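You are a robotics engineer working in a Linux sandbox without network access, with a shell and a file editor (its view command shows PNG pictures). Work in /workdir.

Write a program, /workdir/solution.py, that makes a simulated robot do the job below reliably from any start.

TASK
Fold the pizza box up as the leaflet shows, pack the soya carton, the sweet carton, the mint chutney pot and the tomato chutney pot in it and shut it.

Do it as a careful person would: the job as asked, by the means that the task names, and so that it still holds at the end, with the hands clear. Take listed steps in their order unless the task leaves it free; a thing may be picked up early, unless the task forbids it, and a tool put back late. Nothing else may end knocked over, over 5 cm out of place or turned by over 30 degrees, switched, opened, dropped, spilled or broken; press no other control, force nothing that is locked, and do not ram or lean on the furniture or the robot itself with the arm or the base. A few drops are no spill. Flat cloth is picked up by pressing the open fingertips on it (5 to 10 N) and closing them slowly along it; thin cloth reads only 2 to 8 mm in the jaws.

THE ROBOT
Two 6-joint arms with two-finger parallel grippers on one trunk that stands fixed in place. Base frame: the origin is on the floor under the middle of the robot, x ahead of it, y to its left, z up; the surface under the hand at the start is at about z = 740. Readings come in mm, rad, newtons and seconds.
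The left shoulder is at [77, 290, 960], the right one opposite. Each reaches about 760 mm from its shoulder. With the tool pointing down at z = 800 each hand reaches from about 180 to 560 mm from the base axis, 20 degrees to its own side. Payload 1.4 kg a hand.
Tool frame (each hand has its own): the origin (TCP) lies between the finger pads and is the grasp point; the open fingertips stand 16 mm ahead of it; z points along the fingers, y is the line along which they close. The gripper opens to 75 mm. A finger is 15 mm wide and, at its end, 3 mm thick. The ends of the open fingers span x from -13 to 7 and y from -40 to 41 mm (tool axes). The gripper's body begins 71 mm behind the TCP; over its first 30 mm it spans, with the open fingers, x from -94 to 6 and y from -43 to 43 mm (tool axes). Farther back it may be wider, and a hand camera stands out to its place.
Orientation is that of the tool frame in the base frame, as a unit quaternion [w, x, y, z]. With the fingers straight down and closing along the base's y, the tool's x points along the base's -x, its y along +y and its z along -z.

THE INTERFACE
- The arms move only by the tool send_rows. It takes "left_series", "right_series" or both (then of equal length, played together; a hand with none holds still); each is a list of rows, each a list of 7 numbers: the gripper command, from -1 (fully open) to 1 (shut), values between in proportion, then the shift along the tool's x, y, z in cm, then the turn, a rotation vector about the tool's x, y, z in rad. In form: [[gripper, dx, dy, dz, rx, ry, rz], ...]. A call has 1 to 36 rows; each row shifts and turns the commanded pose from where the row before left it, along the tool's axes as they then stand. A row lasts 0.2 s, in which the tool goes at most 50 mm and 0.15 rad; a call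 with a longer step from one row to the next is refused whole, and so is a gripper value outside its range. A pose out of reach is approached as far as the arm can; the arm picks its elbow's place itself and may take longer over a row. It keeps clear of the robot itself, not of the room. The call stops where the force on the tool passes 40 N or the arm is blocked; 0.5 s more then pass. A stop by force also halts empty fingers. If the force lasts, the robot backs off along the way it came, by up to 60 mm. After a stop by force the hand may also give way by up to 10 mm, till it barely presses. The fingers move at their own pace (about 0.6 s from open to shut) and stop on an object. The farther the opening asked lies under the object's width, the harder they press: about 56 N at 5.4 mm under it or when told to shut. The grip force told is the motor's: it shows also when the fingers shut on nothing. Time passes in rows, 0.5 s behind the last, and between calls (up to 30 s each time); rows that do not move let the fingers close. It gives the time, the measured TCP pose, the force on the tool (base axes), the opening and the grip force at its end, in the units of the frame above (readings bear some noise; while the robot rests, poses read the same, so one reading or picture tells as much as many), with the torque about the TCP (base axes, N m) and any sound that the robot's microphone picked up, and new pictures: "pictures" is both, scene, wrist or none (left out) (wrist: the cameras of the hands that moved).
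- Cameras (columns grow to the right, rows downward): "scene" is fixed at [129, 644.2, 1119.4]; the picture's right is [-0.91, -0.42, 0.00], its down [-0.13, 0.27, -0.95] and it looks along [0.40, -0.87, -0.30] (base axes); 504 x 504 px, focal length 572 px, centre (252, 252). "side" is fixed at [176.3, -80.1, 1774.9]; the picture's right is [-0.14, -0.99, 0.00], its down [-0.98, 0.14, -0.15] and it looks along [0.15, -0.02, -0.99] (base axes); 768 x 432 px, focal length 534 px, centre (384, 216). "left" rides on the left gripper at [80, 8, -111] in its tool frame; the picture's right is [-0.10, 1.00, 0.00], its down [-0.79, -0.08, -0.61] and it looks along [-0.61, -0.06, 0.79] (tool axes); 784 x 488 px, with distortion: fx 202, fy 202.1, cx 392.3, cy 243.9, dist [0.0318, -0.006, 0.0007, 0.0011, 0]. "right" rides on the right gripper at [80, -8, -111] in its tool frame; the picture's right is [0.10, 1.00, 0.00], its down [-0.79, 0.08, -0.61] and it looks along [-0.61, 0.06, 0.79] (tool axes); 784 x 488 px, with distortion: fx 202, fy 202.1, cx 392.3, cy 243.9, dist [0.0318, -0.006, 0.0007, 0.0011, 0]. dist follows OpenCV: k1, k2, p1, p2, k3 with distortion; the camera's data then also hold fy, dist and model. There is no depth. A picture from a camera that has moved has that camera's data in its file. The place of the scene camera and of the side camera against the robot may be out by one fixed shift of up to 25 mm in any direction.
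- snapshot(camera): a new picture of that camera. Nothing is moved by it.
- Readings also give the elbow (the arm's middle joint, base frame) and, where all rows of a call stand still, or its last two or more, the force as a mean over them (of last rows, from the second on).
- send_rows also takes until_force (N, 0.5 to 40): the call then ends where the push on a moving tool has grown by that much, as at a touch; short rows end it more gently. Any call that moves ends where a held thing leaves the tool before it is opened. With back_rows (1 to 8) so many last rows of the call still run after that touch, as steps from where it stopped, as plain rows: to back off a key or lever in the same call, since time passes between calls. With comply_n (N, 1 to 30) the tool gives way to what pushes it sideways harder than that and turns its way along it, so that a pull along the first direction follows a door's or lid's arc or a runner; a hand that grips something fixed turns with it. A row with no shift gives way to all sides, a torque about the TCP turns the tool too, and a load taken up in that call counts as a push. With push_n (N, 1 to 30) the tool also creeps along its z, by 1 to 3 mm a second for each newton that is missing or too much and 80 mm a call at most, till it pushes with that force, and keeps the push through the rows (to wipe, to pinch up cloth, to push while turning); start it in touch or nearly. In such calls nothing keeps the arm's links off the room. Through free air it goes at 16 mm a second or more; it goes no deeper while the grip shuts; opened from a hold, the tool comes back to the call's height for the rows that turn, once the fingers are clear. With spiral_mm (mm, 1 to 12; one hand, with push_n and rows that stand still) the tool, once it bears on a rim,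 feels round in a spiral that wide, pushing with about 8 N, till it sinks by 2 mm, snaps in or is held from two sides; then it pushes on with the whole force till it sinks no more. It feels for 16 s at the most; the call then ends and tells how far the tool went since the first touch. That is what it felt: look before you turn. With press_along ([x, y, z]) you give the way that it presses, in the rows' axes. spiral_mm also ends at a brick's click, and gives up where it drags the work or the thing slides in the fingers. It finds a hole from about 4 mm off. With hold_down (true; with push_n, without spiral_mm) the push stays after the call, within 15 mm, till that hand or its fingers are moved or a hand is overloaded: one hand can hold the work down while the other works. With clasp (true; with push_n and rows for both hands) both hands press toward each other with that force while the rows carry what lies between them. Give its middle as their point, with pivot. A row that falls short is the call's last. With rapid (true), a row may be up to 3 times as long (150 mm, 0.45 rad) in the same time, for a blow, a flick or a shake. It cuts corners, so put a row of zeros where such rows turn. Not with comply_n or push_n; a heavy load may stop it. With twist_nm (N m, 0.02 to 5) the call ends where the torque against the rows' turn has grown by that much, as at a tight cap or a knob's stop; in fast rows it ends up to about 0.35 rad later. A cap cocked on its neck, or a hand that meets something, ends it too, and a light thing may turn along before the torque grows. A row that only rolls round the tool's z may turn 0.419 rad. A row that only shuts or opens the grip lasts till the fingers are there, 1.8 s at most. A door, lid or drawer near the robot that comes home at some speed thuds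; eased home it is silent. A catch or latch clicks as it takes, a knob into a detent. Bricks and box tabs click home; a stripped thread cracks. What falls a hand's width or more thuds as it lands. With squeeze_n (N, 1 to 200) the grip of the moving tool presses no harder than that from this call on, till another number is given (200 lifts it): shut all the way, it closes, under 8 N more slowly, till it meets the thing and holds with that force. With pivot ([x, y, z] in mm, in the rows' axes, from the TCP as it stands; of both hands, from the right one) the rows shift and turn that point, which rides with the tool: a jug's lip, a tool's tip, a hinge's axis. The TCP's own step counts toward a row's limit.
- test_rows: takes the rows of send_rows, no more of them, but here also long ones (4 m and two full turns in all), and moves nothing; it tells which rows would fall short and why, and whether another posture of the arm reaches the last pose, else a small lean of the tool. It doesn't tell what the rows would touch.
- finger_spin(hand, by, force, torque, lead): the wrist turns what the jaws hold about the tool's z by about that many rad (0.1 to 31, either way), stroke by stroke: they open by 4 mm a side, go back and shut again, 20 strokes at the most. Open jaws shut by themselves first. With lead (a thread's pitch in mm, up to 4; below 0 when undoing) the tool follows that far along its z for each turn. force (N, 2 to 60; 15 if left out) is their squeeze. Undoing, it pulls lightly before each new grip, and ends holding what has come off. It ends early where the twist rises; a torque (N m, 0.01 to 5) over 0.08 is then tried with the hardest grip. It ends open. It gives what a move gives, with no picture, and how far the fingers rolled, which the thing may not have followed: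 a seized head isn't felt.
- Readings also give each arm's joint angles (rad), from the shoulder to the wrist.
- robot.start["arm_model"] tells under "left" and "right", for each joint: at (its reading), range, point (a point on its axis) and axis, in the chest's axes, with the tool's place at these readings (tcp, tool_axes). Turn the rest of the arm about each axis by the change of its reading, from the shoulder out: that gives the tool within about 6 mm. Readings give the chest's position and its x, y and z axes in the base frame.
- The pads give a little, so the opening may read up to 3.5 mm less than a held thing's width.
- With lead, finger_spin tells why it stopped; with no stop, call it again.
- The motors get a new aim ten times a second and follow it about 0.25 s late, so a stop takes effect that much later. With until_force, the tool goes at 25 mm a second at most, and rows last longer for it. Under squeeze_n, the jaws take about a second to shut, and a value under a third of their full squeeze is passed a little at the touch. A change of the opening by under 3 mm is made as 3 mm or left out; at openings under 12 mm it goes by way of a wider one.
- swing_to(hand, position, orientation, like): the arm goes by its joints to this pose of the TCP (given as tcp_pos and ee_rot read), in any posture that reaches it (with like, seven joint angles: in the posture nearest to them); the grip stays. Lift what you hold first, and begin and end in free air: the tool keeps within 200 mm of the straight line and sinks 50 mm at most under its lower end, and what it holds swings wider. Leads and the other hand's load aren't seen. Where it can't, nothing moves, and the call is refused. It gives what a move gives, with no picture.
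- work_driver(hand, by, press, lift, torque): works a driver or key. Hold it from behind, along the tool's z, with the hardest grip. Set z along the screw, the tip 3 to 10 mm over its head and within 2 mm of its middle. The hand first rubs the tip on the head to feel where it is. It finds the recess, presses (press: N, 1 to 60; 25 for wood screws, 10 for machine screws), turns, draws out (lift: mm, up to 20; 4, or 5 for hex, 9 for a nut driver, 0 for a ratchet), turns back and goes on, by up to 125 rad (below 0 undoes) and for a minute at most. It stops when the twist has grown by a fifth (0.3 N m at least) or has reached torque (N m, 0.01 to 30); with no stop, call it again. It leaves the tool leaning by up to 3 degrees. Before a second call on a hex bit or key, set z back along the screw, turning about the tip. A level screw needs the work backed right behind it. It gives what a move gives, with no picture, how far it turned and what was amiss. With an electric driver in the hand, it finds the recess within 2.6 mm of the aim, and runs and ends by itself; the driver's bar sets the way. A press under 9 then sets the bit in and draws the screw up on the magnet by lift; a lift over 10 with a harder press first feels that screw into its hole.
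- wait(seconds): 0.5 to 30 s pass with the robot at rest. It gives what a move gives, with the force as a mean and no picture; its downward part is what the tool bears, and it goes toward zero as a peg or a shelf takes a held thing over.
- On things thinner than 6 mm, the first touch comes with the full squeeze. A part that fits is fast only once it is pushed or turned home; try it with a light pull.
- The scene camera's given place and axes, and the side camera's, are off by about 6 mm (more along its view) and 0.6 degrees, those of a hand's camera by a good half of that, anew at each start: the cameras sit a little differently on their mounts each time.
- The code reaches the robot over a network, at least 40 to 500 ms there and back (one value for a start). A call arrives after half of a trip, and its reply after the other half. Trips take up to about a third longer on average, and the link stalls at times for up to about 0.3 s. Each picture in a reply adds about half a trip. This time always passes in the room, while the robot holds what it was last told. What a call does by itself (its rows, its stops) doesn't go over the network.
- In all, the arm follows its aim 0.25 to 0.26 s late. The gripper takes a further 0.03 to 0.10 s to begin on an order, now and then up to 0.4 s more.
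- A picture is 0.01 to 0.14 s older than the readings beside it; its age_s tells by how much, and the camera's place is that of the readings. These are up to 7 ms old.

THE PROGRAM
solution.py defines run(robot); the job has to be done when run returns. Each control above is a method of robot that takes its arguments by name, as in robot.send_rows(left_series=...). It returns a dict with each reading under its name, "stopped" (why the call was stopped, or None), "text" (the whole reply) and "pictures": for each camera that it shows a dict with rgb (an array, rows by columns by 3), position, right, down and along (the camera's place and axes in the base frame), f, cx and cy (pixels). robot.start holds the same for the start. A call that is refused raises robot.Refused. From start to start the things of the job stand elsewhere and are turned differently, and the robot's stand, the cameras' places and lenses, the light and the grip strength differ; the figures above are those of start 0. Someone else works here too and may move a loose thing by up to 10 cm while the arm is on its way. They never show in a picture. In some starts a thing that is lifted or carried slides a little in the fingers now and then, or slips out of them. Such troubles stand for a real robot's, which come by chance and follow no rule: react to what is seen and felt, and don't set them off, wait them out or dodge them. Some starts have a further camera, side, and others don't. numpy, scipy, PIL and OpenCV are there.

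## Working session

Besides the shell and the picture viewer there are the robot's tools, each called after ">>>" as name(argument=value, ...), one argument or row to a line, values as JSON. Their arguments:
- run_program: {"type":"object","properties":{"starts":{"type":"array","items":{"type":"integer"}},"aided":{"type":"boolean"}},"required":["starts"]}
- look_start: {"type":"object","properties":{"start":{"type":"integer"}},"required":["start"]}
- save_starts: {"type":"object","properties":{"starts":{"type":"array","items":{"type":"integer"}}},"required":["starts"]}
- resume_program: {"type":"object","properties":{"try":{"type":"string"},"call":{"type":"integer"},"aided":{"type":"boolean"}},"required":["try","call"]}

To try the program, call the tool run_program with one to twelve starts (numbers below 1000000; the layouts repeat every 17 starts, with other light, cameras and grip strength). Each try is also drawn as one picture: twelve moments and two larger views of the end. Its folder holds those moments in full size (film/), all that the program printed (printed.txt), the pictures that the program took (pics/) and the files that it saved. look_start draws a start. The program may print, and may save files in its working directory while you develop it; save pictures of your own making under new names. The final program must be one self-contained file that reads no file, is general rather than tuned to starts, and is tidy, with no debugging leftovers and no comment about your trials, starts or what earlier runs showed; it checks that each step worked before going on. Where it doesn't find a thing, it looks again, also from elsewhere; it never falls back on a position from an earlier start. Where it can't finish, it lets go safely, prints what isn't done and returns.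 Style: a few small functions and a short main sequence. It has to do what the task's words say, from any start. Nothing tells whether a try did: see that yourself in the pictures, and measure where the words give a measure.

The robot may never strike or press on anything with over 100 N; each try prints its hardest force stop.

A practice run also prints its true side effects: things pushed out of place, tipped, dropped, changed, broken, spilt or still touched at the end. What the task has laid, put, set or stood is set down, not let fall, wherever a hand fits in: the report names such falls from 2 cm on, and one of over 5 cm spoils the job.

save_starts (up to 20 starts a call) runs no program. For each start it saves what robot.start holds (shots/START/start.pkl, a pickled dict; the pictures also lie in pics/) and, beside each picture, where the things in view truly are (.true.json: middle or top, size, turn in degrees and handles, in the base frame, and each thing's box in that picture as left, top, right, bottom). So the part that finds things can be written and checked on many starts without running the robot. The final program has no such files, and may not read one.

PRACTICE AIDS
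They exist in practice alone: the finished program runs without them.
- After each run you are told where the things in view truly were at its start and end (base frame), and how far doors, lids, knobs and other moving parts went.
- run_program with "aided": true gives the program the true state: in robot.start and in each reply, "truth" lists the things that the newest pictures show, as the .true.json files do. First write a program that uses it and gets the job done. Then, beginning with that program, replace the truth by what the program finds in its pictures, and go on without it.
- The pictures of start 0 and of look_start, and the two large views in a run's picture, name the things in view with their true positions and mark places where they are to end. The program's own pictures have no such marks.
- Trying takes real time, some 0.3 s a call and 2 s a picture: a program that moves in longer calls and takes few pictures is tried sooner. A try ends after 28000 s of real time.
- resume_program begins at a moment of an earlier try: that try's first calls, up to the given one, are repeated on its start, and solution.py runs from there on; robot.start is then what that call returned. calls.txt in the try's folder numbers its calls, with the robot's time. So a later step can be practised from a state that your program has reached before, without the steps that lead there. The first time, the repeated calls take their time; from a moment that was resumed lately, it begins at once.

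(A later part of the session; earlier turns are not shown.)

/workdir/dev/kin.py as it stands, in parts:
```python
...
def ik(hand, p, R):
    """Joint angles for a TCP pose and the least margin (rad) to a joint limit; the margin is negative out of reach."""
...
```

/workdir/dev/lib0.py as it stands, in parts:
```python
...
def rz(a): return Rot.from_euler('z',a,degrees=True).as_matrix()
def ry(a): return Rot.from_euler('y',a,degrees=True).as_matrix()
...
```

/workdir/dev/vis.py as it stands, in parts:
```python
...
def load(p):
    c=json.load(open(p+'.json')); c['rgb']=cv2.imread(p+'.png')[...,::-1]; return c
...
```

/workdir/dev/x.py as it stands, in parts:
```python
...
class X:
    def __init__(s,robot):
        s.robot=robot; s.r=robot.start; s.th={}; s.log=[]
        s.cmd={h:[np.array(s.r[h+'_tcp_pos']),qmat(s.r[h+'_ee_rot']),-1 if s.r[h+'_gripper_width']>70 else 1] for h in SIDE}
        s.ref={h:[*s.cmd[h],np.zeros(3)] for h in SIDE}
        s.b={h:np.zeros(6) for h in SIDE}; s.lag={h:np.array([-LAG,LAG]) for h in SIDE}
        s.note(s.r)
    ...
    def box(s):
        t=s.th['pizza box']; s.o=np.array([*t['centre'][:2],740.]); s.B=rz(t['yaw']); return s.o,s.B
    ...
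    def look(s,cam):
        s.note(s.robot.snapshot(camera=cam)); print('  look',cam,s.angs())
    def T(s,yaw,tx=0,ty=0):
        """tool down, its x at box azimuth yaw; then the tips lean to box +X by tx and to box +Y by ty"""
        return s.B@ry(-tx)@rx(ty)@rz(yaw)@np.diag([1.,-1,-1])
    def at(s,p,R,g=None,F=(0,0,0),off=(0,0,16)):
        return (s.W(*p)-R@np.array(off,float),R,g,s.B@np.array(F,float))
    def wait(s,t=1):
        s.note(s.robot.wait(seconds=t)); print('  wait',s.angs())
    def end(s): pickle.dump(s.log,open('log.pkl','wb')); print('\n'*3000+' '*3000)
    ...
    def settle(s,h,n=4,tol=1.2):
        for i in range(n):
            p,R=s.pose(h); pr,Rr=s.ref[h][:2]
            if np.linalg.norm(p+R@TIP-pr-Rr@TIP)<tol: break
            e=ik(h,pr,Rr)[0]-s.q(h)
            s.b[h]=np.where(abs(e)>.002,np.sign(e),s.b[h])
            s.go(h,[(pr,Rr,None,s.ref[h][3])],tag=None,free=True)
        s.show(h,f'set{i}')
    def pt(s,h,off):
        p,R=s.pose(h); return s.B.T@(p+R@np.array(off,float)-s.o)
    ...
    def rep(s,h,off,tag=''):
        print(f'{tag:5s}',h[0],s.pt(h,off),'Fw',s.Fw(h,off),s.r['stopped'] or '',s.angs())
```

```bash
cd /workdir; ls; ls dev; cat mk pr; cat dev/lib0.py dev/kin.py dev/x.py
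```

```text
dev
mk
pics
pr
runs
shots
solution.py
start0
tmp
e1.py
kin.py
lib0.py
vis.py
x.py
#!/bin/bash
cd /workdir; cat dev/lib0.py dev/kin.py dev/x.py dev/${1:-e1}.py > solution.py
#!/bin/bash
cd /workdir; d=$(ls -d runs/*|tail -${1:-1}|head -1); echo $d; grep -v '^\s*$' $d/printed.txt | cut -c1-330
import numpy as np, cv2, json, pickle
from scipy.spatial.transform import Rotation as Rot
np.set_printoptions(precision=1, suppress=True, linewidth=160)
def qmat(q): return Rot.from_quat([q[1],q[2],q[3],q[0]]).as_matrix()
def matq(R):
    q=Rot.from_matrix(R).as_quat(); return [q[3],q[0],q[1],q[2]]
DOWN=np.diag([-1.,1,-1])
def rz(a): return Rot.from_euler('z',a,degrees=True).as_matrix()
def ry(a): return Rot.from_euler('y',a,degrees=True).as_matrix()
def rx(a): return Rot.from_euler('x',a,degrees=True).as_matrix()
def rows_to(p0,R0,p1,R1,g,step=40,ang=0.13):
    rv=Rot.from_matrix(R0.T@R1).as_rotvec()
    n=int(max(1,np.ceil(np.linalg.norm(p1-p0)/step),np.ceil(np.linalg.norm(rv)/ang)))
    rows=[];R=R0
    for i in range(n):
        rows.append([g,*(R.T@(p1-p0)/n/10),*(rv/n)])
        R=R@Rot.from_rotvec(rv/n).as_matrix()
    return [[float(x) for x in r] for r in rows]
SIDE = {'left': 1.0, 'right': -1.0}
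LIMITS = np.array([[-2.58, 3.02], [-1.53, 2.05], [0.30, 3.05], [-1.535, 1.535], [0.04, 3.10], [-2.059, 2.059]])
def ik(hand, p, R):
    """Joint angles for a TCP pose and the least margin (rad) to a joint limit; the margin is negative out of reach."""
    s = SIDE[hand]
    w = p - R @ [44.0, 0.0, 166.3] - [60.0, 300.0 * s, 960.0]
    az = np.arctan2(w[1], w[0])
    x, _, z = (rz(-np.degrees(az)) @ R).T
    pitch = np.pi + np.arctan2(-z[0], -z[2])
    q5 = np.pi / 2 + s * np.arcsin(np.clip(z[1], -1, 1))
    axis5 = np.array([np.cos(pitch), 0.0, -np.sin(pitch)])
    q6 = s * np.arctan2(np.cross(axis5, x) @ -z, axis5 @ x)
    a = np.hypot(w[0], w[1]) - 20.0 - 74.0 * np.sin(pitch)
    b = w[2] - 74.0 * np.cos(pitch)
    d = np.hypot(a, b)
    c = (d * d - 264.0 ** 2 - 252.3 ** 2) / (2 * 264.0 * 252.3)
    bend = np.arccos(np.clip(c, -1, 1))
    q1 = np.arctan2(a, b) - np.arctan2(252.3 * np.sin(bend), 264.0 + 252.3 * np.cos(bend))
    q3 = bend + 0.2402
    q = np.array([-s * az, q1, q3, pitch - q1 - q3, q5, q6])
    margin = min((q - LIMITS[:, 0]).min(), (LIMITS[:, 1] - q).min())
    return q, (margin if c < 1 else min(margin, (516.3 - d) / 100))
def fk(hand, q):
    """TCP position, orientation and the 6 x 6 Jacobian (mm, rad) at the joint angles q."""
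    s = SIDE[hand]
    links = (([0, 0, -s], [60, 300 * s, 960]), ([0, 1, 0], [20, 0, 0]), ([0, 1, 0], [0, 0, 264]),
             ([0, 1, 0], [-60, 0, 245]), ([-s, 0, 0], [0, 0, 74]), ([0, 1, 0], [0, 0, 0]))
    p, R, points, axes = np.zeros(3), np.eye(3), [], []
    for angle, (axis, offset) in zip(q, links):
        p = p + R @ offset
        points.append(p)
        axes.append(R @ axis)
        R = R @ Rot.from_rotvec(angle * np.array(axis, float)).as_matrix()
    R = R @ np.array([[1, 0, 0], [0, 0, -s], [0, s, 0]])
    p = p + R @ [44.0, 0.0, 166.3]
    return p, R, np.vstack([np.cross(axes, p - np.array(points)).T, np.array(axes).T])
TIP=np.array([0,0,16.])
KP=np.array([80,80,80,10,10,10.])
LAG=np.array([6,12,13,8,7,7.])*1e-3
class X:
    def __init__(s,robot):
        s.robot=robot; s.r=robot.start; s.th={}; s.log=[]
        s.cmd={h:[np.array(s.r[h+'_tcp_pos']),qmat(s.r[h+'_ee_rot']),-1 if s.r[h+'_gripper_width']>70 else 1] for h in SIDE}
        s.ref={h:[*s.cmd[h],np.zeros(3)] for h in SIDE}
        s.b={h:np.zeros(6) for h in SIDE}; s.lag={h:np.array([-LAG,LAG]) for h in SIDE}
        s.note(s.r)
    def note(s,r):
        s.r=r
        for k,v in r.items():
            if not (k.startswith(('left_','right_','chest','stopped')) or 'allow a turn' in k or k in('t','text','truth','pictures','arm_model','taken')): print('  ##',k,':',str(v)[:260])
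        s.log.append(dict(cmd={h:list(s.cmd[h]) for h in SIDE},ref={h:list(s.ref[h]) for h in SIDE},r={k:v for k,v in r.items() if k!='pictures'}))
        for t in r.get('truth') or []: s.th[t['name'].replace('pizza box ','')]=t
    def box(s):
        t=s.th['pizza box']; s.o=np.array([*t['centre'][:2],740.]); s.B=rz(t['yaw']); return s.o,s.B
    def W(s,*p): return s.o+s.B@np.array(p,float)
    def pose(s,h): return np.array(s.r[h+'_tcp_pos']),qmat(s.r[h+'_ee_rot'])
    def rows(s,h,path,step,ang):
        out=[]
        for w in path:
            p0,R0,g0,F0=s.ref[h]
            p1,R1=w[:2]; g1=g0 if w[2] is None else w[2]; F1=w[3]
            m=ik(h,p1,R1)[1]
            if m<0: print('  !! unreachable',h,p1,ik(h,p1,R1))
            rv=Rot.from_matrix(R0.T@R1).as_rotvec()
            n=int(max(1,np.ceil(np.linalg.norm(p1-p0)/step),np.ceil(np.linalg.norm(rv)/ang),np.ceil(np.linalg.norm(F1-F0)/1.5)))
            q0=ik(h,p0,R0)[0]
            for i in range(1,n+1):
                u=i/n; p=p0+u*(p1-p0); R=R0@Rot.from_rotvec(u*rv).as_matrix(); F=F0+u*(F1-F0)
                q=ik(h,p,R)[0]; J=fk(h,q)[2]
                s.b[h]=np.clip(s.b[h]+2*(q-q0)/LAG,-1,1); q0=q; lo,hi=s.lag[h]
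                tau=J.T@np.r_[F/1000,np.cross(R@TIP,F)/1000]
                pc,Rc,_=fk(h,q+(lo+hi)/2+s.b[h]*(hi-lo)/2+tau/KP)
                out+=rows_to(*s.cmd[h][:2],pc,Rc,g0+u*(g1-g0),49,.149); s.cmd[h]=[pc,Rc,g0+u*(g1-g0)]
            s.ref[h]=[p1,R1,g1,F1]
        return out
    def go(s,h,path,step=35,ang=.11,still=0,tag='',free=False,**kw):
        q0=s.q(h)
        rows=s.rows(h,path,step,ang); rows+=[[s.cmd[h][2],0,0,0,0,0,0]]*still
        for i in range(0,len(rows),36):
            k=dict(kw)
            if i+36<len(rows): k.pop('pictures',None)
            s.note(s.robot.send_rows(**{h+'_series':rows[i:i+36]},**k))
        if free:
            q=s.q(h); E=ik(h,*s.cmd[h][:2])[0]-q
            for j,d in enumerate(s.b[h]):
                k=int(d>0)
                if abs(d)>.95 and (d*(q[j]-q0[j])>.003 or d*E[j]>d*s.lag[h][k,j]): s.lag[h][k,j]=np.clip(E[j],-.04,.04)
        if tag is not None: s.show(h,tag)
        return s.r
    def tip(s,h):
        p,R=s.pose(h); return s.B.T@(p+R@TIP-s.o)
    def show(s,h,tag=''):
        p,R=s.pose(h)
        print(f"{tag:6s}{h[0]} tip",s.tip(h),'err',s.B.T@(p+R@TIP-s.ref[h][0]-s.ref[h][1]@TIP),'F',(s.B.T@s.r[h+'_force']).round(),'w',round(s.r[h+'_gripper_width']),s.r['stopped'] or '',s.angs())
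    def angs(s):
        T={t['name'].replace('pizza box ',''):t for t in s.r.get('truth') or []}
        ab=lambda n:''.join(w[0] for w in n.split())
        b=T.get('pizza box')
        return ' '.join(f"{ab(n)}={t['now']:.1f}" for n,t in T.items() if 'now' in t and abs(t['now'])>.25)+(f" | box {(s.B.T@(b['centre']-s.o)).round()} {b['yaw']:.0f} {b['tilt']}" if b else '')
    def look(s,cam):
        s.note(s.robot.snapshot(camera=cam)); print('  look',cam,s.angs())
    def T(s,yaw,tx=0,ty=0):
        """tool down, its x at box azimuth yaw; then the tips lean to box +X by tx and to box +Y by ty"""
        return s.B@ry(-tx)@rx(ty)@rz(yaw)@np.diag([1.,-1,-1])
    def at(s,p,R,g=None,F=(0,0,0),off=(0,0,16)):
        return (s.W(*p)-R@np.array(off,float),R,g,s.B@np.array(F,float))
    def wait(s,t=1):
        s.note(s.robot.wait(seconds=t)); print('  wait',s.angs())
    def end(s): pickle.dump(s.log,open('log.pkl','wb')); print('\n'*3000+' '*3000)
    def q(s,h): return ik(h,*s.pose(h))[0]
    def settle(s,h,n=4,tol=1.2):
        for i in range(n):
            p,R=s.pose(h); pr,Rr=s.ref[h][:2]
            if np.linalg.norm(p+R@TIP-pr-Rr@TIP)<tol: break
            e=ik(h,pr,Rr)[0]-s.q(h)
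            s.b[h]=np.where(abs(e)>.002,np.sign(e),s.b[h])
            s.go(h,[(pr,Rr,None,s.ref[h][3])],tag=None,free=True)
        s.show(h,f'set{i}')
    def pt(s,h,off):
        p,R=s.pose(h); return s.B.T@(p+R@np.array(off,float)-s.o)
    def Fw(s,h,off=(0,0,16)):
        """force on the tip (box axes), least squares weighted by each joint's friction"""
        q=s.q(h); p,R,J=fk(h,q); lo,hi=s.lag[h]
        E=ik(h,*s.cmd[h][:2])[0]-q-(lo+hi)/2-s.b[h]*(hi-lo)/2
        Jt=(J[:3]+np.cross(J[3:].T,R@np.array(off,float)).T)/1000
        w=1/(KP*LAG)
        return s.B.T@-np.linalg.lstsq(Jt.T*w[:,None],KP*E*w,rcond=None)[0]
    def rep(s,h,off,tag=''):
        print(f'{tag:5s}',h[0],s.pt(h,off),'Fw',s.Fw(h,off),s.r['stopped'] or '',s.angs())
```

```bash
cd /workdir; cat dev/e1.py; cat dev/vis.py; ls start0 start0/pics shots/0 shots/0/pics
```

```text
def run(robot):
    x=X(robot); x.box()
    off=(0,37.5,16); R=x.T(90,-55,0)
    x.go('right',[x.at((145,50,150),R,-1,off=off)],free=True,tag=None)
    L=x.T(-60,0,45)
    x.go('left',[x.at((30,-75,150),L,1),x.at((30,-75,20),L)],still=2,free=True,tag=None)
    x.go('left',[x.at((30,-75,3),L),x.at((30,-75,3),L,F=(0,0,-15))],step=5,pictures='wrist')
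    def go(p,F=(0,0,0),step=3,tag='',**k):
        x.go('right',[x.at(p,R,off=off,F=F)],step=step,tag=None,**k); x.rep('right',off,tag)
    go((150,50,25),step=30,free=True); go((150,50,10),free=True); x.settle('right')
    go((150,50,-8),pictures='both'); z=x.pt('right',off)[2]
    for X_ in (144,139,135,131,127,123): go((X_,50,z),F=(0,0,-1),step=2,tag=str(X_))
    for Z in (2,4,6,9,12,16,20): go((123,50,z+Z),step=2,tag=str(Z))
    x.look('scene')
    x.end()
import cv2, numpy as np, json
def load(p):
    c=json.load(open(p+'.json')); c['rgb']=cv2.imread(p+'.png')[...,::-1]; return c
def project(c,P):
    P=np.asarray(P,float)-c['position']
    z=P@np.array(c['along']); z=np.where(z>1,z,np.nan)
    x=P@np.array(c['right'])/z; y=P@np.array(c['down'])/z
    if 'dist' in c:
        k1,k2,p1,p2,k3=c['dist']; r2=x*x+y*y; r2=np.where(r2<5.5,r2,np.nan)
        k=1+r2*(k1+r2*(k2+r2*k3))
        x,y=x*k+2*p1*x*y+p2*(r2+2*x*x), y*k+p1*(r2+2*y*y)+2*p2*x*y
    return np.stack([c['f']*x+c['cx']-.5,c.get('fy',c['f'])*y+c['cy']-.5],-1)
def plane(c,o,u,v,nu,nv):
    U,V=np.meshgrid(np.arange(nu),np.arange(nv))
    P=np.array(o)+U[...,None]*np.array(u)+V[...,None]*np.array(v)
    m=np.nan_to_num(project(c,P),nan=-10).astype(np.float32)
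    return cv2.remap(np.ascontiguousarray(c['rgb']),m[...,0],m[...,1],cv2.INTER_CUBIC)
shots/0:
pics
start.pkl

shots/0/pics:
000_left.json
000_left.png
000_left.true.json
000_right.json
000_right.png
000_right.true.json
000_scene.json
000_scene.png
000_scene.true.json
000_side.json
000_side.png
000_side.true.json

start0:
pics

start0/pics:
000_left.json
000_left.png
000_right.json
000_right.png
000_scene.json
000_scene.png
000_side.json
000_side.png
```

View /workdir/start0/pics/000_scene.png

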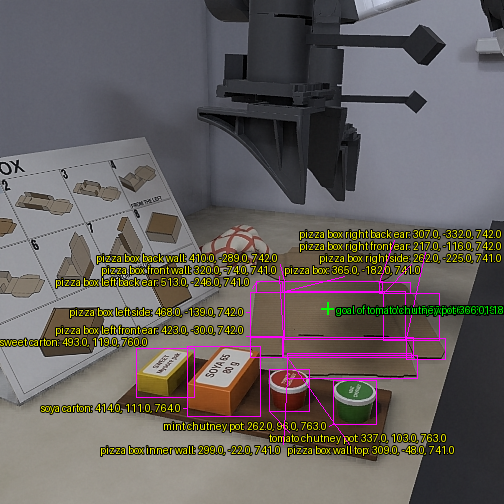

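View /workdir/start0/pics/000_side.png

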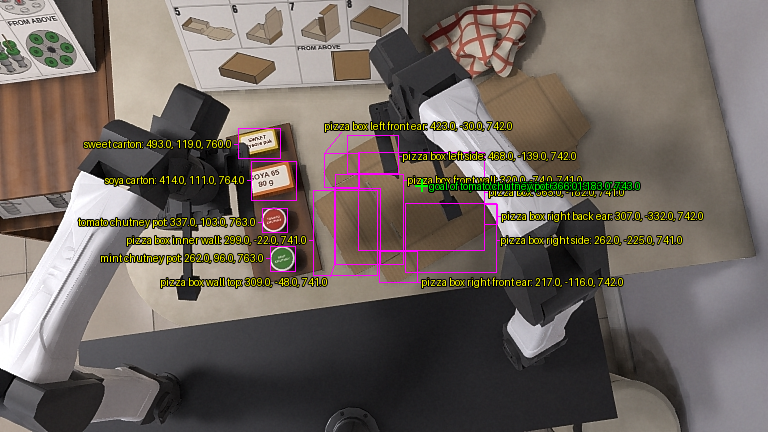

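```bash
cd /workdir; ls tmp pics runs; cat shots/0/pics/000_side.true.json | python3 -c "
import json,sys
d=json.load(sys.stdin)
for t in (d if isinstance(d,list) else d.values()): print(str(t)[:400])"
```

```text
pics:

runs:
002_start0
003_start0
004_start0
005_start2
006_start2
007_start3
008_start3
009_start3
010_start3
011_start3
012_start3
013_start3
014_start12

tmp:
a.png
a.py
left.npz
m0.png
m1.png
mont.py
mont2.py
right.npz
0.0
[{'name': 'pizza box', 'centre': [365.0, -182.0, 741.0], 'size': [173.0, 183.0, 3.0], 'yaw': -157.0, 'tilt': 0, 'foot_top_z': [740.0, 743.0], 'box': [358, 152, 484, 250]}, {'name': 'soya carton', 'centre': [414.0, 111.0, 764.0], 'size': [100.0, 52.0, 32.0], 'yaw': -84.0, 'tilt': 0, 'foot_top_z': [748.0, 780.0], 'box': [251, 161, 296, 200]}, {'name': 'pizza box inside', 'top': [366.0, -183.0, 743.0
```

```bash
cd /workdir; ls runs/013_start3; ./pr 2 | head -50; ls runs/013_start3/*.py 2>/dev/null && sed -n '/^def run/,$p' runs/013_start3/*.py
```

```text
calls.txt
film
film.png
log.pkl
pics
printed.txt
solution.py
runs/013_start3
      l tip [ 41.4 -76.3  -2.4] err [ 1.4 -6.3 -5.4] F [ 0. -2. 19.] w 0   | box [0. 0. 1.] -166 0
-- 9 4 8
set3  r tip [104.9  59.9  15.1] err [-1.1 -0.1 -0.8] F [-2. -1. -1.] w 75   | box [0. 0. 1.] -166 0
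[143.8  60.   -0.1]
[135.1  58.9  -0.1]
      r tip [97.6 58.9  5.8] err [-0.5 -0.   0.1] F [8. 0. 1.] w 75   | box [-1.  0.  1.] -166 0
[134.6  58.9  -0.1]
      r tip [69.  56.7 31.1] err [-26.1  -2.2   9.3] F [ 1.  0. -2.] w 75   | box [-1. -1.  1.] -166 0
[105.4  57.   22. ]
-- 9 7 8
set0  r tip [106.6  60.4  16.8] err [0.6 0.4 0.9] F [-1.  0.  1.] w 75   | box [0. 0. 1.] -166 0
[143.2  60.7  -0.3]
[135.1  59.7   0.1]
      r tip [86.4 60.   8.7] err [-11.7   0.4   2.7] F [ 5. -0.  0.] w 75   | box [-7. -4.  1.] -162 0
[123.2  60.1   1.5]
      r tip [34.2 57.1 46.5] err [-60.9  -2.6  24.4] F [-1. -0. -2.] w 75   | box [-8. -5.  1.] -161 0
[69.2 57.9 33.1]
-- 25 4 8
set0  r tip [109.8  63.6  25.5] err [ 0.6  0.6 -0.4] F [-0. -0.  1.] w 75   | box [0. 0. 1.] -161 0
[142.4  60.2  -2.1]
[113.4  60.    6.5]
      r tip [47.7 62.2 39.2] err [-31.9  -0.7  16.9] F [2. 0. 1.] w 75   | box [0. 0. 1.] -161 0
[79.6 59.8 19.8]
      r tip [42.1 62.9 58.3] err [-34.5  -0.   20. ] F [ 1.  0. -3.] w 75   | box [0. 0. 1.] -161 0
[73.9 60.5 38.6]
-- 25 7 8
set2  r tip [108.6  60.2  25.7] err [-0.4  0.2 -0.1] F [-0.  1.  2.] w 75   | box [0. 0. 1.] -161 0
[145.3  60.1  -3.2]
[115.2  60.1   5.7]
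      r tip [31.4 58.3 52.3] err [-49.8  -1.9  30.8] F [ 1.  1. -0.] w 75   | box [0. 0. 1.] -161 0
[61.9 59.2 30.5]
      r tip [22.8 58.5 77.3] err [-55.4  -1.7  39.8] F [ 1.  1. -2.] w 75   | box [0. 0. 1.] -161 0
[52.5 59.4 54.5]
runs/013_start3/solution.py
def run(robot):
    x=X(robot); x.box()
    off=(0,37.5,16)
    x.go('right',[x.at((155,60,150),x.T(90,-9,0),-1,off=off)],free=True,tag=None)
    L=x.T(-60,0,35)
    x.go('left',[x.at((40,-70,150),L,1),x.at((40,-70,20),L)],still=2,free=True,tag=None)
    x.go('left',[x.at((40,-70,3),L),x.at((40,-70,3),L,F=(0,0,-15))],step=5,pictures='wrist')
    for tilt,f,step in ((9,4,8),(9,7,8),(25,4,8),(25,7,8)):
        R=x.T(90,-tilt,0); x.box(); print('--',tilt,f,step)
        x.go('right',[x.at((143,60,25),R,off=off)],free=True,tag=None)
        x.go('right',[x.at((143,60,10),R,off=off)],step=3,free=True,tag=None); x.settle('right')
        x.go('right',[x.at((143,60,-3),R,off=off)],step=3,tag=None)
        p=x.pt('right',off); print(p)
        x.go('right',[x.at(p,R,off=off,F=(-3,0,-2))],step=2,tag=None)
        x.go('right',[x.at((136,60,p[2]),R,off=off,F=(-3,0,-1))],step=2,tag=None); p=x.pt('right',off); print(p)
        x.go('right',[x.at(p,R,off=off,F=(-f,0,-1))],step=2); print(x.pt('right',off))
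        x.go('right',[x.at(p+[-3,0,16],R,off=off,F=(-f,0,0))],step=step); print(x.pt('right',off))
        if x.th['right side']['now']>8: break
        x.go('right',[x.at(p+[0,0,30],R,off=off)],tag=None)
    else: return x.end()
    for a in (30,45,60,75,90):
        c,s=np.cos(np.radians(a)),np.sin(np.radians(a)); r=50-a*.15
        x.go('right',[x.at((p[0]-50+r*c+2*s,60,p[2]+r*s),R,off=off,F=(min(-1,-6+a/8),0,0))],step=3); print(x.pt('right',off))
    x.go('right',[x.at((120,60,40),R,off=off)],step=5)
    x.wait(3)
    for d in (75,65,55):
        x.go('right',[x.at((d,60,30),R,off=off)],step=5)
        x.go('right',[x.at((120,60,30),R,off=off)],step=8)
    x.wait(10)
    x.look('scene')
    x.end()
```

```bash
cd /workdir; cat > dev/e2.py <<'EOF'
def edge_R(x,h,P,az,tilt):
    best=None
    for sg in (1,-1):
        R=x.B@rz(az)@ry(tilt)@rz(90*sg)@np.diag([1.,-1,-1]); off=(0,37.5*sg,16)
        m=ik(h,*x.at(P,R,off=off)[:2])[1]
        if best is None or m>best[0]: best=(m,R,off)
    return best[1:]
def lift(x,h,P,az,tilt,f,rises,gap=7):
    n=rz(az)[:,0]; P=np.array([*P,0.]); R,off=edge_R(x,h,P,az,tilt); Z=np.array([0,0,1.])
    print('-- lift',P,az,tilt,f)
    def go(p,F=(0,0,0),step=3,tag=None,**k):
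        x.go(h,[x.at(p,R,-1,off=off,F=F)],step=step,tag=None,**k)
        if tag is not None: x.rep(h,off,tag)
    go(P+gap*n+60*Z,step=35,free=True); go(P+gap*n+25*Z,step=20,free=True); go(P+gap*n+10*Z,free=True); x.settle(h)
    go(P+gap*n-4*Z,tag='down'); p=x.pt(h,off)
    go(p,F=-2*n-1.5*Z,step=2)
    go(P+p[2]*Z,F=-2*n-1*Z,step=2,tag='slid'); p=x.pt(h,off)
    go(p,F=-f*n-1*Z,tag='pre')
    for r in rises: go(p+r*Z,F=-f*n,tag=str(r))
    return p,R,off,go
def run(robot):
    x=X(robot); x.box()
    L=x.T(-60,0,35)
    x.go('left',[x.at((40,-40,150),L,1),x.at((40,-40,20),L)],still=2,free=True,tag=None)
    x.go('left',[x.at((40,-40,3),L),x.at((40,-40,3),L,F=(0,0,-15))],step=5,pictures='wrist')
    x.go('right',[x.at((0,300,150),x.T(0),-1)],free=True,tag=None,pictures='wrist')
    p,R,off,go=lift(x,'right',(0,356),90,8,2.5,(3,6,9,12,16,20,30))
    x.look('scene')
    go(p+[0,30,40],step=10); x.wait(2); x.box()
    p,R,off,go=lift(x,'right',(120,146),90,8,2.5,(3,6,9,12,16,20,30))
    x.look('scene')
    go(p+[0,30,40],step=10); x.wait(2)
    x.end()
EOF
./mk e2
```

```text
(no output)
```

>>> run_program(
  starts=[3],
  aided=true,
)

```text
start 3: the program crashed; ended at 30 s after 22 calls; force stops 0; side effects: none; picture: runs/015_start3/film.png
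truly, at the start (base frame, mm): pizza box middle [412.0, -172.0, 741.0], turned -166.0 degrees; soya carton middle [458.0, 156.0, 764.0], turned -88.0 degrees; pizza box inside top [413.0, -173.0, 743.0], turned -166.0 degrees; sweet carton middle [537.0, 159.0, 760.0], turned -88.0 degrees; mint chutney pot middle [305.0, 152.0, 763.0], turned -88.0 degrees; tomato chutney pot middle [380.0, 154.0, 763.0], turned -88.0 degrees; pizza box right front ear middle [276.0, -84.0, 741.0], turned to -0.0 degrees (shut 90.0, open 0.0); pizza box front wall middle [385.0, -58.0, 741.0], turned to -0.0 degrees (shut 90.0, open 0.0); pizza box wall top middle [378.0, -30.0, 741.0], turned to -0.0 degrees (shut 90.0, open 0.0); pizza box inner wall middle [372.0, -3.0, 741.0], turned to 0.0 degrees (shut 90.0, open 0.0); pizza box right side middle [304.0, -198.0, 741.0], turned to 0.0 degrees (shut 90.0, open 0.0); pizza box left front ear middle [493.0, -31.0, 741.0], turned to -0.0 degrees (shut 90.0, open 0.0); pizza box left side middle [521.0, -145.0, 741.0], turned to 0.0 degrees (shut 90.0, open 0.0); pizza box right back ear middle [331.0, -311.0, 741.0], turned to 0.0 degrees (shut 90.0, open 0.0); pizza box back wall middle [440.0, -285.0, 741.0], turned to -0.0 degrees (shut 90.0, open 0.0); snack board middle [420.0, 155.0, 744.0], turned -88.0 degrees
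truly, at the end (base frame, mm): pizza box middle [408.0, -157.0, 742.0], turned -166.0 degrees; soya carton middle [458.0, 156.0, 764.0], turned -88.0 degrees; pizza box inside top [408.0, -159.0, 743.0], turned -166.0 degrees; sweet carton middle [537.0, 159.0, 760.0], turned -88.0 degrees; mint chutney pot middle [305.0, 152.0, 763.0], turned -88.0 degrees; tomato chutney pot middle [380.0, 154.0, 763.0], turned -88.0 degrees; pizza box lid flap middle [488.0, -483.0, 742.0], turned to -0.0 degrees (shut 90.0, open 0.0); pizza box lid middle [462.0, -379.0, 742.0], turned to 0.0 degrees (shut 90.0, open 0.0); pizza box left lid wing middle [562.0, -358.0, 742.0], turned to 0.0 degrees (shut 90.0, open 0.0); pizza box right lid wing middle [364.0, -406.0, 742.0], turned to 0.0 degrees (shut 90.0, open 0.0); pizza box inner wall middle [367.0, 11.0, 742.0], turned to 0.0 degrees (shut 90.0, open 0.0); pizza box wall top middle [373.0, -16.0, 742.0], turned to 0.0 degrees (shut 90.0, open 0.0); pizza box front wall middle [380.0, -44.0, 742.0], turned to 0.0 degrees (shut 90.0, open 0.0); pizza box back wall middle [436.0, -271.0, 741.0], turned to -0.0 degrees (shut 90.0, open 0.0); pizza box right front ear middle [272.0, -70.0, 742.0], turned to 0.0 degrees (shut 90.0, open 0.0); pizza box left back ear middle [544.0, -244.0, 742.0], turned to 0.0 degrees (shut 90.0, open 0.0)
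truly, parts that move: pizza box right front ear turns from 90 (shut) to 0 (open) degrees: -0 at the start, -0 to -0 on the way, 0 at the end; pizza box front wall turns from 90 (shut) to 0 (open) degrees: -0 at the start, -0 to -0 on the way, 0 at the end; pizza box wall top turns from 90 (shut) to 0 (open) degrees: -0 at the start, -0 to -0 on the way, 0 at the end; pizza box inner wall turns from 90 (shut) to 0 (open) degrees: 0 at the start, 0 to 0 on the way, 0 at the end; pizza box right side turns from 90 (shut) to 0 (open) degrees: 0 at the start, 0 to 0 on the way, 0 at the end; pizza box left front ear turns from 90 (shut) to 0 (open) degrees: -0 at the start, -0 to -0 on the way, -0 at the end; pizza box left side turns from 90 (shut) to 0 (open) degrees: 0 at the start, 0 to 0 on the way, 0 at the end; pizza box right back ear turns from 90 (shut) to 0 (open) degrees: 0 at the start, 0 to 0 on the way, 0 at the end
 ## left hand out of reach, approached as far as the arm can : row 15 (row 15: the arm would meet the other arm; short by 15.0 mm and 0.017 rad)
  ## left hand out of reach, approached as far as the arm can : row 1 (row 1: the arm would meet the other arm; short by 29.0 mm and 0.087 rad)
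      l tip [  30.2 -199.4  166.9] err [  -9.8 -159.4  163.9] F [-0. -7. -1.] w 0   | box [0. 0. 1.] -166 0
-- lift [  0. 356.   0.] 90 8 2.5
  !! unreachable right [ 491.4 -490.3  821.1] (array([-0.4,  1.4,  0.2,  1.6,  1.5, -0.6]), np.float64(-0.07354430113770549))
set3  r tip [  6.8 321.5  13.7] err [ 6.8 -4.3 -1.5] F [-1.  1. -0.] w 75   | box [0. 0. 1.] -166 0
down  r [ -9.5 372.1   2.2] Fw [-0.2 -0.1  0.8]   | box [0. 0. 1.] -166 0
  !! unreachable right [ 502.8 -496.9  763.2] (array([-0.4,  1.5,  0.2,  1.5,  1.5, -0.7]), np.float64(-0.05979999999999999))
slid  r [ -8.9 350.7   2.2] Fw [0.2 0.1 1.5]   | box [0. 0. 2.] -166 0
pre   r [ -7.3 342.5   1.1] Fw [-0.2  1.3  0.9]   | box [ 0. -7.  2.] -166 0
3     r [ -6.9 340.9   1.7] Fw [ 0.1  1.4 -0.3]   | box [-0. -9.  2.] -166 0
6     r [ -4.7 337.2   3.7] Fw [ 0.2  0.9 -0.7]   | box [ -0. -13.   2.] -166 0
9     r [ -4.4 335.4   5.5] Fw [ 0.3  0.8 -0.7]   | box [  0. -16.   2.] -166 0
12    r [ -5.4 332.9   7. ] Fw [-0.1  0.5 -1.3]   | box [  0. -16.   2.] -166 0
16    r [ -3.2 331.8   9.6] Fw [ 0.3  0.4 -1.6]   | box [  0. -16.   2.] -166 0
20    r [ -3.9 332.4  14.3] Fw [ 0.3  0.3 -1.5]   | box [  0. -16.   2.] -166 0
30    r [ -4.  332.3  23.2] Fw [ 0.2  0.4 -1.8]   | box [  0. -16.   2.] -166 0
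  look scene  | box [  0. -16.   2.] -166 0
Traceback (most recent call last):
  File "solution.py", line 176, in run
    go(p+[0,30,40],step=10); x.wait(2); x.box()
    ~~^^^^^^^^^^^^^^^^^^^^^
  File "solution.py", line 159, in go
    x.go(h,[x.at(p,R,-1,off=off,F=F)],step=step,tag=None,**k)
    ~~~~^^^^^^^^^^^^^^^^^^^^^^^^^^^^^^^^^^^^^^^^^^^^^^^^^^^^^
  File "solution.py", line 95, in go
    q0=s.q(h)
  File "solution.py", line 128, in q
    def q(s,h): return ik(h,*s.pose(h))[0]
                             ~~~~~~^^^
  File "solution.py", line 74, in pose
    def pose(s,h): return np.array(s.r[h+'_tcp_pos']),qmat(s.r[h+'_ee_rot'])
                                   ~~~^^^^^^^^^^^^^^
KeyError: 'right_tcp_pos'
```

```bash
cd /workdir; ./pr
```

```text
runs/015_start3
  ## left hand out of reach, approached as far as the arm can : row 15 (row 15: the arm would meet the other arm; short by 15.0 mm and 0.017 rad)
  ## left hand out of reach, approached as far as the arm can : row 1 (row 1: the arm would meet the other arm; short by 29.0 mm and 0.087 rad)
      l tip [  30.2 -199.4  166.9] err [  -9.8 -159.4  163.9] F [-0. -7. -1.] w 0   | box [0. 0. 1.] -166 0
-- lift [  0. 356.   0.] 90 8 2.5
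  !! unreachable right [ 491.4 -490.3  821.1] (array([-0.4,  1.4,  0.2,  1.6,  1.5, -0.6]), np.float64(-0.07354430113770549))
set3  r tip [  6.8 321.5  13.7] err [ 6.8 -4.3 -1.5] F [-1.  1. -0.] w 75   | box [0. 0. 1.] -166 0
down  r [ -9.5 372.1   2.2] Fw [-0.2 -0.1  0.8]   | box [0. 0. 1.] -166 0
  !! unreachable right [ 502.8 -496.9  763.2] (array([-0.4,  1.5,  0.2,  1.5,  1.5, -0.7]), np.float64(-0.05979999999999999))
slid  r [ -8.9 350.7   2.2] Fw [0.2 0.1 1.5]   | box [0. 0. 2.] -166 0
pre   r [ -7.3 342.5   1.1] Fw [-0.2  1.3  0.9]   | box [ 0. -7.  2.] -166 0
3     r [ -6.9 340.9   1.7] Fw [ 0.1  1.4 -0.3]   | box [-0. -9.  2.] -166 0
6     r [ -4.7 337.2   3.7] Fw [ 0.2  0.9 -0.7]   | box [ -0. -13.   2.] -166 0
9     r [ -4.4 335.4   5.5] Fw [ 0.3  0.8 -0.7]   | box [  0. -16.   2.] -166 0
12    r [ -5.4 332.9   7. ] Fw [-0.1  0.5 -1.3]   | box [  0. -16.   2.] -166 0
16    r [ -3.2 331.8   9.6] Fw [ 0.3  0.4 -1.6]   | box [  0. -16.   2.] -166 0
20    r [ -3.9 332.4  14.3] Fw [ 0.3  0.3 -1.5]   | box [  0. -16.   2.] -166 0
30    r [ -4.  332.3  23.2] Fw [ 0.2  0.4 -1.8]   | box [  0. -16.   2.] -166 0
  look scene  | box [  0. -16.   2.] -166 0
Traceback (most recent call last):
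  File "solution.py", line 176, in run
    go(p+[0,30,40],step=10); x.wait(2); x.box()
    ~~^^^^^^^^^^^^^^^^^^^^^
  File "solution.py", line 159, in go
    x.go(h,[x.at(p,R,-1,off=off,F=F)],step=step,tag=None,**k)
    ~~~~^^^^^^^^^^^^^^^^^^^^^^^^^^^^^^^^^^^^^^^^^^^^^^^^^^^^^
  File "solution.py", line 95, in go
    q0=s.q(h)
  File "solution.py", line 128, in q
    def q(s,h): return ik(h,*s.pose(h))[0]
                             ~~~~~~^^^
  File "solution.py", line 74, in pose
    def pose(s,h): return np.array(s.r[h+'_tcp_pos']),qmat(s.r[h+'_ee_rot'])
                                   ~~~^^^^^^^^^^^^^^
KeyError: 'right_tcp_pos'
```

```bash
cd /workdir; python3 - <<'EOF'
s=open('dev/x.py').read()
s=s.replace("        s.r=r\n        for k,v","        s.r=r if 'left_tcp_pos' in r else {**s.r,**r}\n        for k,v")
open('dev/x.py','w').write(s)
open('dev/tail.py','w').write('''
_run=run
def run(robot):
    try: _run(robot)
    except Exception:
        import traceback; print(traceback.format_exc()[-700:])
    if XS: pickle.dump(XS[0].log,open('log.pkl','wb'))
    print('\\n'*3000+' '*3000)
''')
s=open('dev/x.py').read()
s=s.replace("class X:\n    def __init__(s,robot):\n","XS=[]\nclass X:\n    def __init__(s,robot):\n        XS.append(s)\n").replace("def end(s): pickle.dump(s.log,open('log.pkl','wb')); print('\\n'*3000+' '*3000)","def end(s): pass")
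open('dev/x.py','w').write(s)
s=open('dev/e2.py').read()
open('dev/h.py','w').write(s[:s.index('def run')])
EOF
cat > mk <<'EOF'
#!/bin/bash
cd /workdir; cat dev/lib0.py dev/kin.py dev/x.py dev/h.py dev/${1:-e1}.py dev/tail.py > solution.py
EOF
cat > dev/e2.py <<'EOF'
def run(robot):
    x=X(robot); x.box()
    L=x.T(0,0,-20)
    x.go('right',[x.at((20,20,150),L,1),x.at((20,20,20),L)],still=2,free=True,tag=None)
    x.go('right',[x.at((20,20,3),L),x.at((20,20,3),L,F=(0,0,-15))],step=5,pictures='wrist')
    x.go('left',[x.at((0,-170,150),x.T(0),-1)],free=True,tag=None,pictures='wrist')
    p,R,off,go=lift(x,'left',(0,-196),-90,8,2.5,(3,6,9,12,16,20,30))
    x.look('scene')
    go(p+[0,-30,40],step=10); x.wait(2); x.box()
    p,R,off,go=lift(x,'left',(105,-146),-90,8,2.5,(3,6,9,12,16,20,30))
    x.look('scene')
    go(p+[0,-30,40],step=10); x.wait(2)
EOF
./mk e2
```

```text
(no output)
```

>>> run_program(
  starts=[3],
  aided=true,
)

```text
start 3: the program ran to its end; ended at 58 s after 45 calls; force stops 0; side effects: snack box is still touched; picture: runs/016_start3/film.png
truly, at the start (base frame, mm): pizza box middle [412.0, -172.0, 741.0], turned -166.0 degrees; soya carton middle [458.0, 156.0, 764.0], turned -88.0 degrees; pizza box inside top [413.0, -173.0, 743.0], turned -166.0 degrees; sweet carton middle [537.0, 159.0, 760.0], turned -88.0 degrees; mint chutney pot middle [305.0, 152.0, 763.0], turned -88.0 degrees; tomato chutney pot middle [380.0, 154.0, 763.0], turned -88.0 degrees; pizza box right front ear middle [276.0, -84.0, 741.0], turned to -0.0 degrees (shut 90.0, open 0.0); pizza box front wall middle [385.0, -58.0, 741.0], turned to -0.0 degrees (shut 90.0, open 0.0); pizza box wall top middle [378.0, -30.0, 741.0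], turned to -0.0 degrees (shut 90.0, open 0.0); pizza box inner wall middle [372.0, -3.0, 741.0], turned to 0.0 degrees (shut 90.0, open 0.0); pizza box right side middle [304.0, -198.0, 741.0], turned to 0.0 degrees (shut 90.0, open 0.0); pizza box left front ear middle [493.0, -31.0, 741.0], turned to -0.0 degrees (shut 90.0, open 0.0); pizza box left side middle [521.0, -145.0, 741.0], turned to 0.0 degrees (shut 90.0, open 0.0); pizza box right back ear middle [331.0, -311.0, 741.0], turned to 0.0 degrees (shut 90.0, open 0.0); pizza box back wall middle [440.0, -285.0, 741.0], turned to -0.0 degrees (shut 90.0, open 0.0); snack board middle [420.0, 155.0, 744.0], turned -88.0 degrees
truly, at the end (base frame, mm): pizza box middle [412.0, -171.0, 741.0], turned -166.0 degrees; soya carton middle [458.0, 156.0, 764.0], turned -88.0 degrees; pizza box inside top [413.0, -173.0, 743.0], turned -166.0 degrees; sweet carton middle [537.0, 159.0, 760.0], turned -88.0 degrees; mint chutney pot middle [305.0, 152.0, 763.0], turned -88.0 degrees; tomato chutney pot middle [380.0, 154.0, 763.0], turned -88.0 degrees; pizza box right front ear middle [276.0, -84.0, 742.0], turned to -0.0 degrees (shut 90.0, open 0.0); pizza box back wall middle [440.0, -285.0, 741.0], turned to 0.0 degrees (shut 90.0, open 0.0); pizza box right side middle [304.0, -198.0, 741.0], turned to 0.0 degrees (shut 90.0, open 0.0); pizza box right back ear middle [331.0, -311.0, 742.0], turned to 0.0 degrees (shut 90.0, open 0.0); pizza box front wall middle [385.0, -58.0, 742.0], turned to -0.0 degrees (shut 90.0, open 0.0); pizza box wall top middle [378.0, -30.0, 742.0], turned to -0.0 degrees (shut 90.0, open 0.0); pizza box left side middle [521.0, -145.0, 741.0], turned to 0.0 degrees (shut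 90.0, open 0.0); pizza box inner wall middle [372.0, -3.0, 741.0], turned to 0.0 degrees (shut 90.0, open 0.0); pizza box left back ear middle [548.0, -258.0, 741.0], turned to 0.0 degrees (shut 90.0, open 0.0); pizza box left front ear middle [493.0, -31.0, 742.0], turned to -0.0 degrees (shut 90.0, open 0.0)
truly, parts that move: pizza box right front ear turns from 90 (shut) to 0 (open) degrees: -0 at the start, -0 to -0 on the way, -0 at the end; pizza box front wall turns from 90 (shut) to 0 (open) degrees: -0 at the start, -0 to -0 on the way, -0 at the end; pizza box wall top turns from 90 (shut) to 0 (open) degrees: -0 at the start, -0 to -0 on the way, -0 at the end; pizza box inner wall turns from 90 (shut) to 0 (open) degrees: 0 at the start, 0 to 0 on the way, 0 at the end; pizza box right side turns from 90 (shut) to 0 (open) degrees: 0 at the start, 0 to 0 on the way, 0 at the end; pizza box left front ear turns from 90 (shut) to 0 (open) degrees: -0 at the start, -0 to -0 on the way, -0 at the end; pizza box left side turns from 90 (shut) to 0 (open) degrees: 0 at the start, 0 to 0 on the way, 0 at the end; pizza box right back ear turns from 90 (shut) to 0 (open) degrees: 0 at the start, 0 to 0 on the way, 0 at the end
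```

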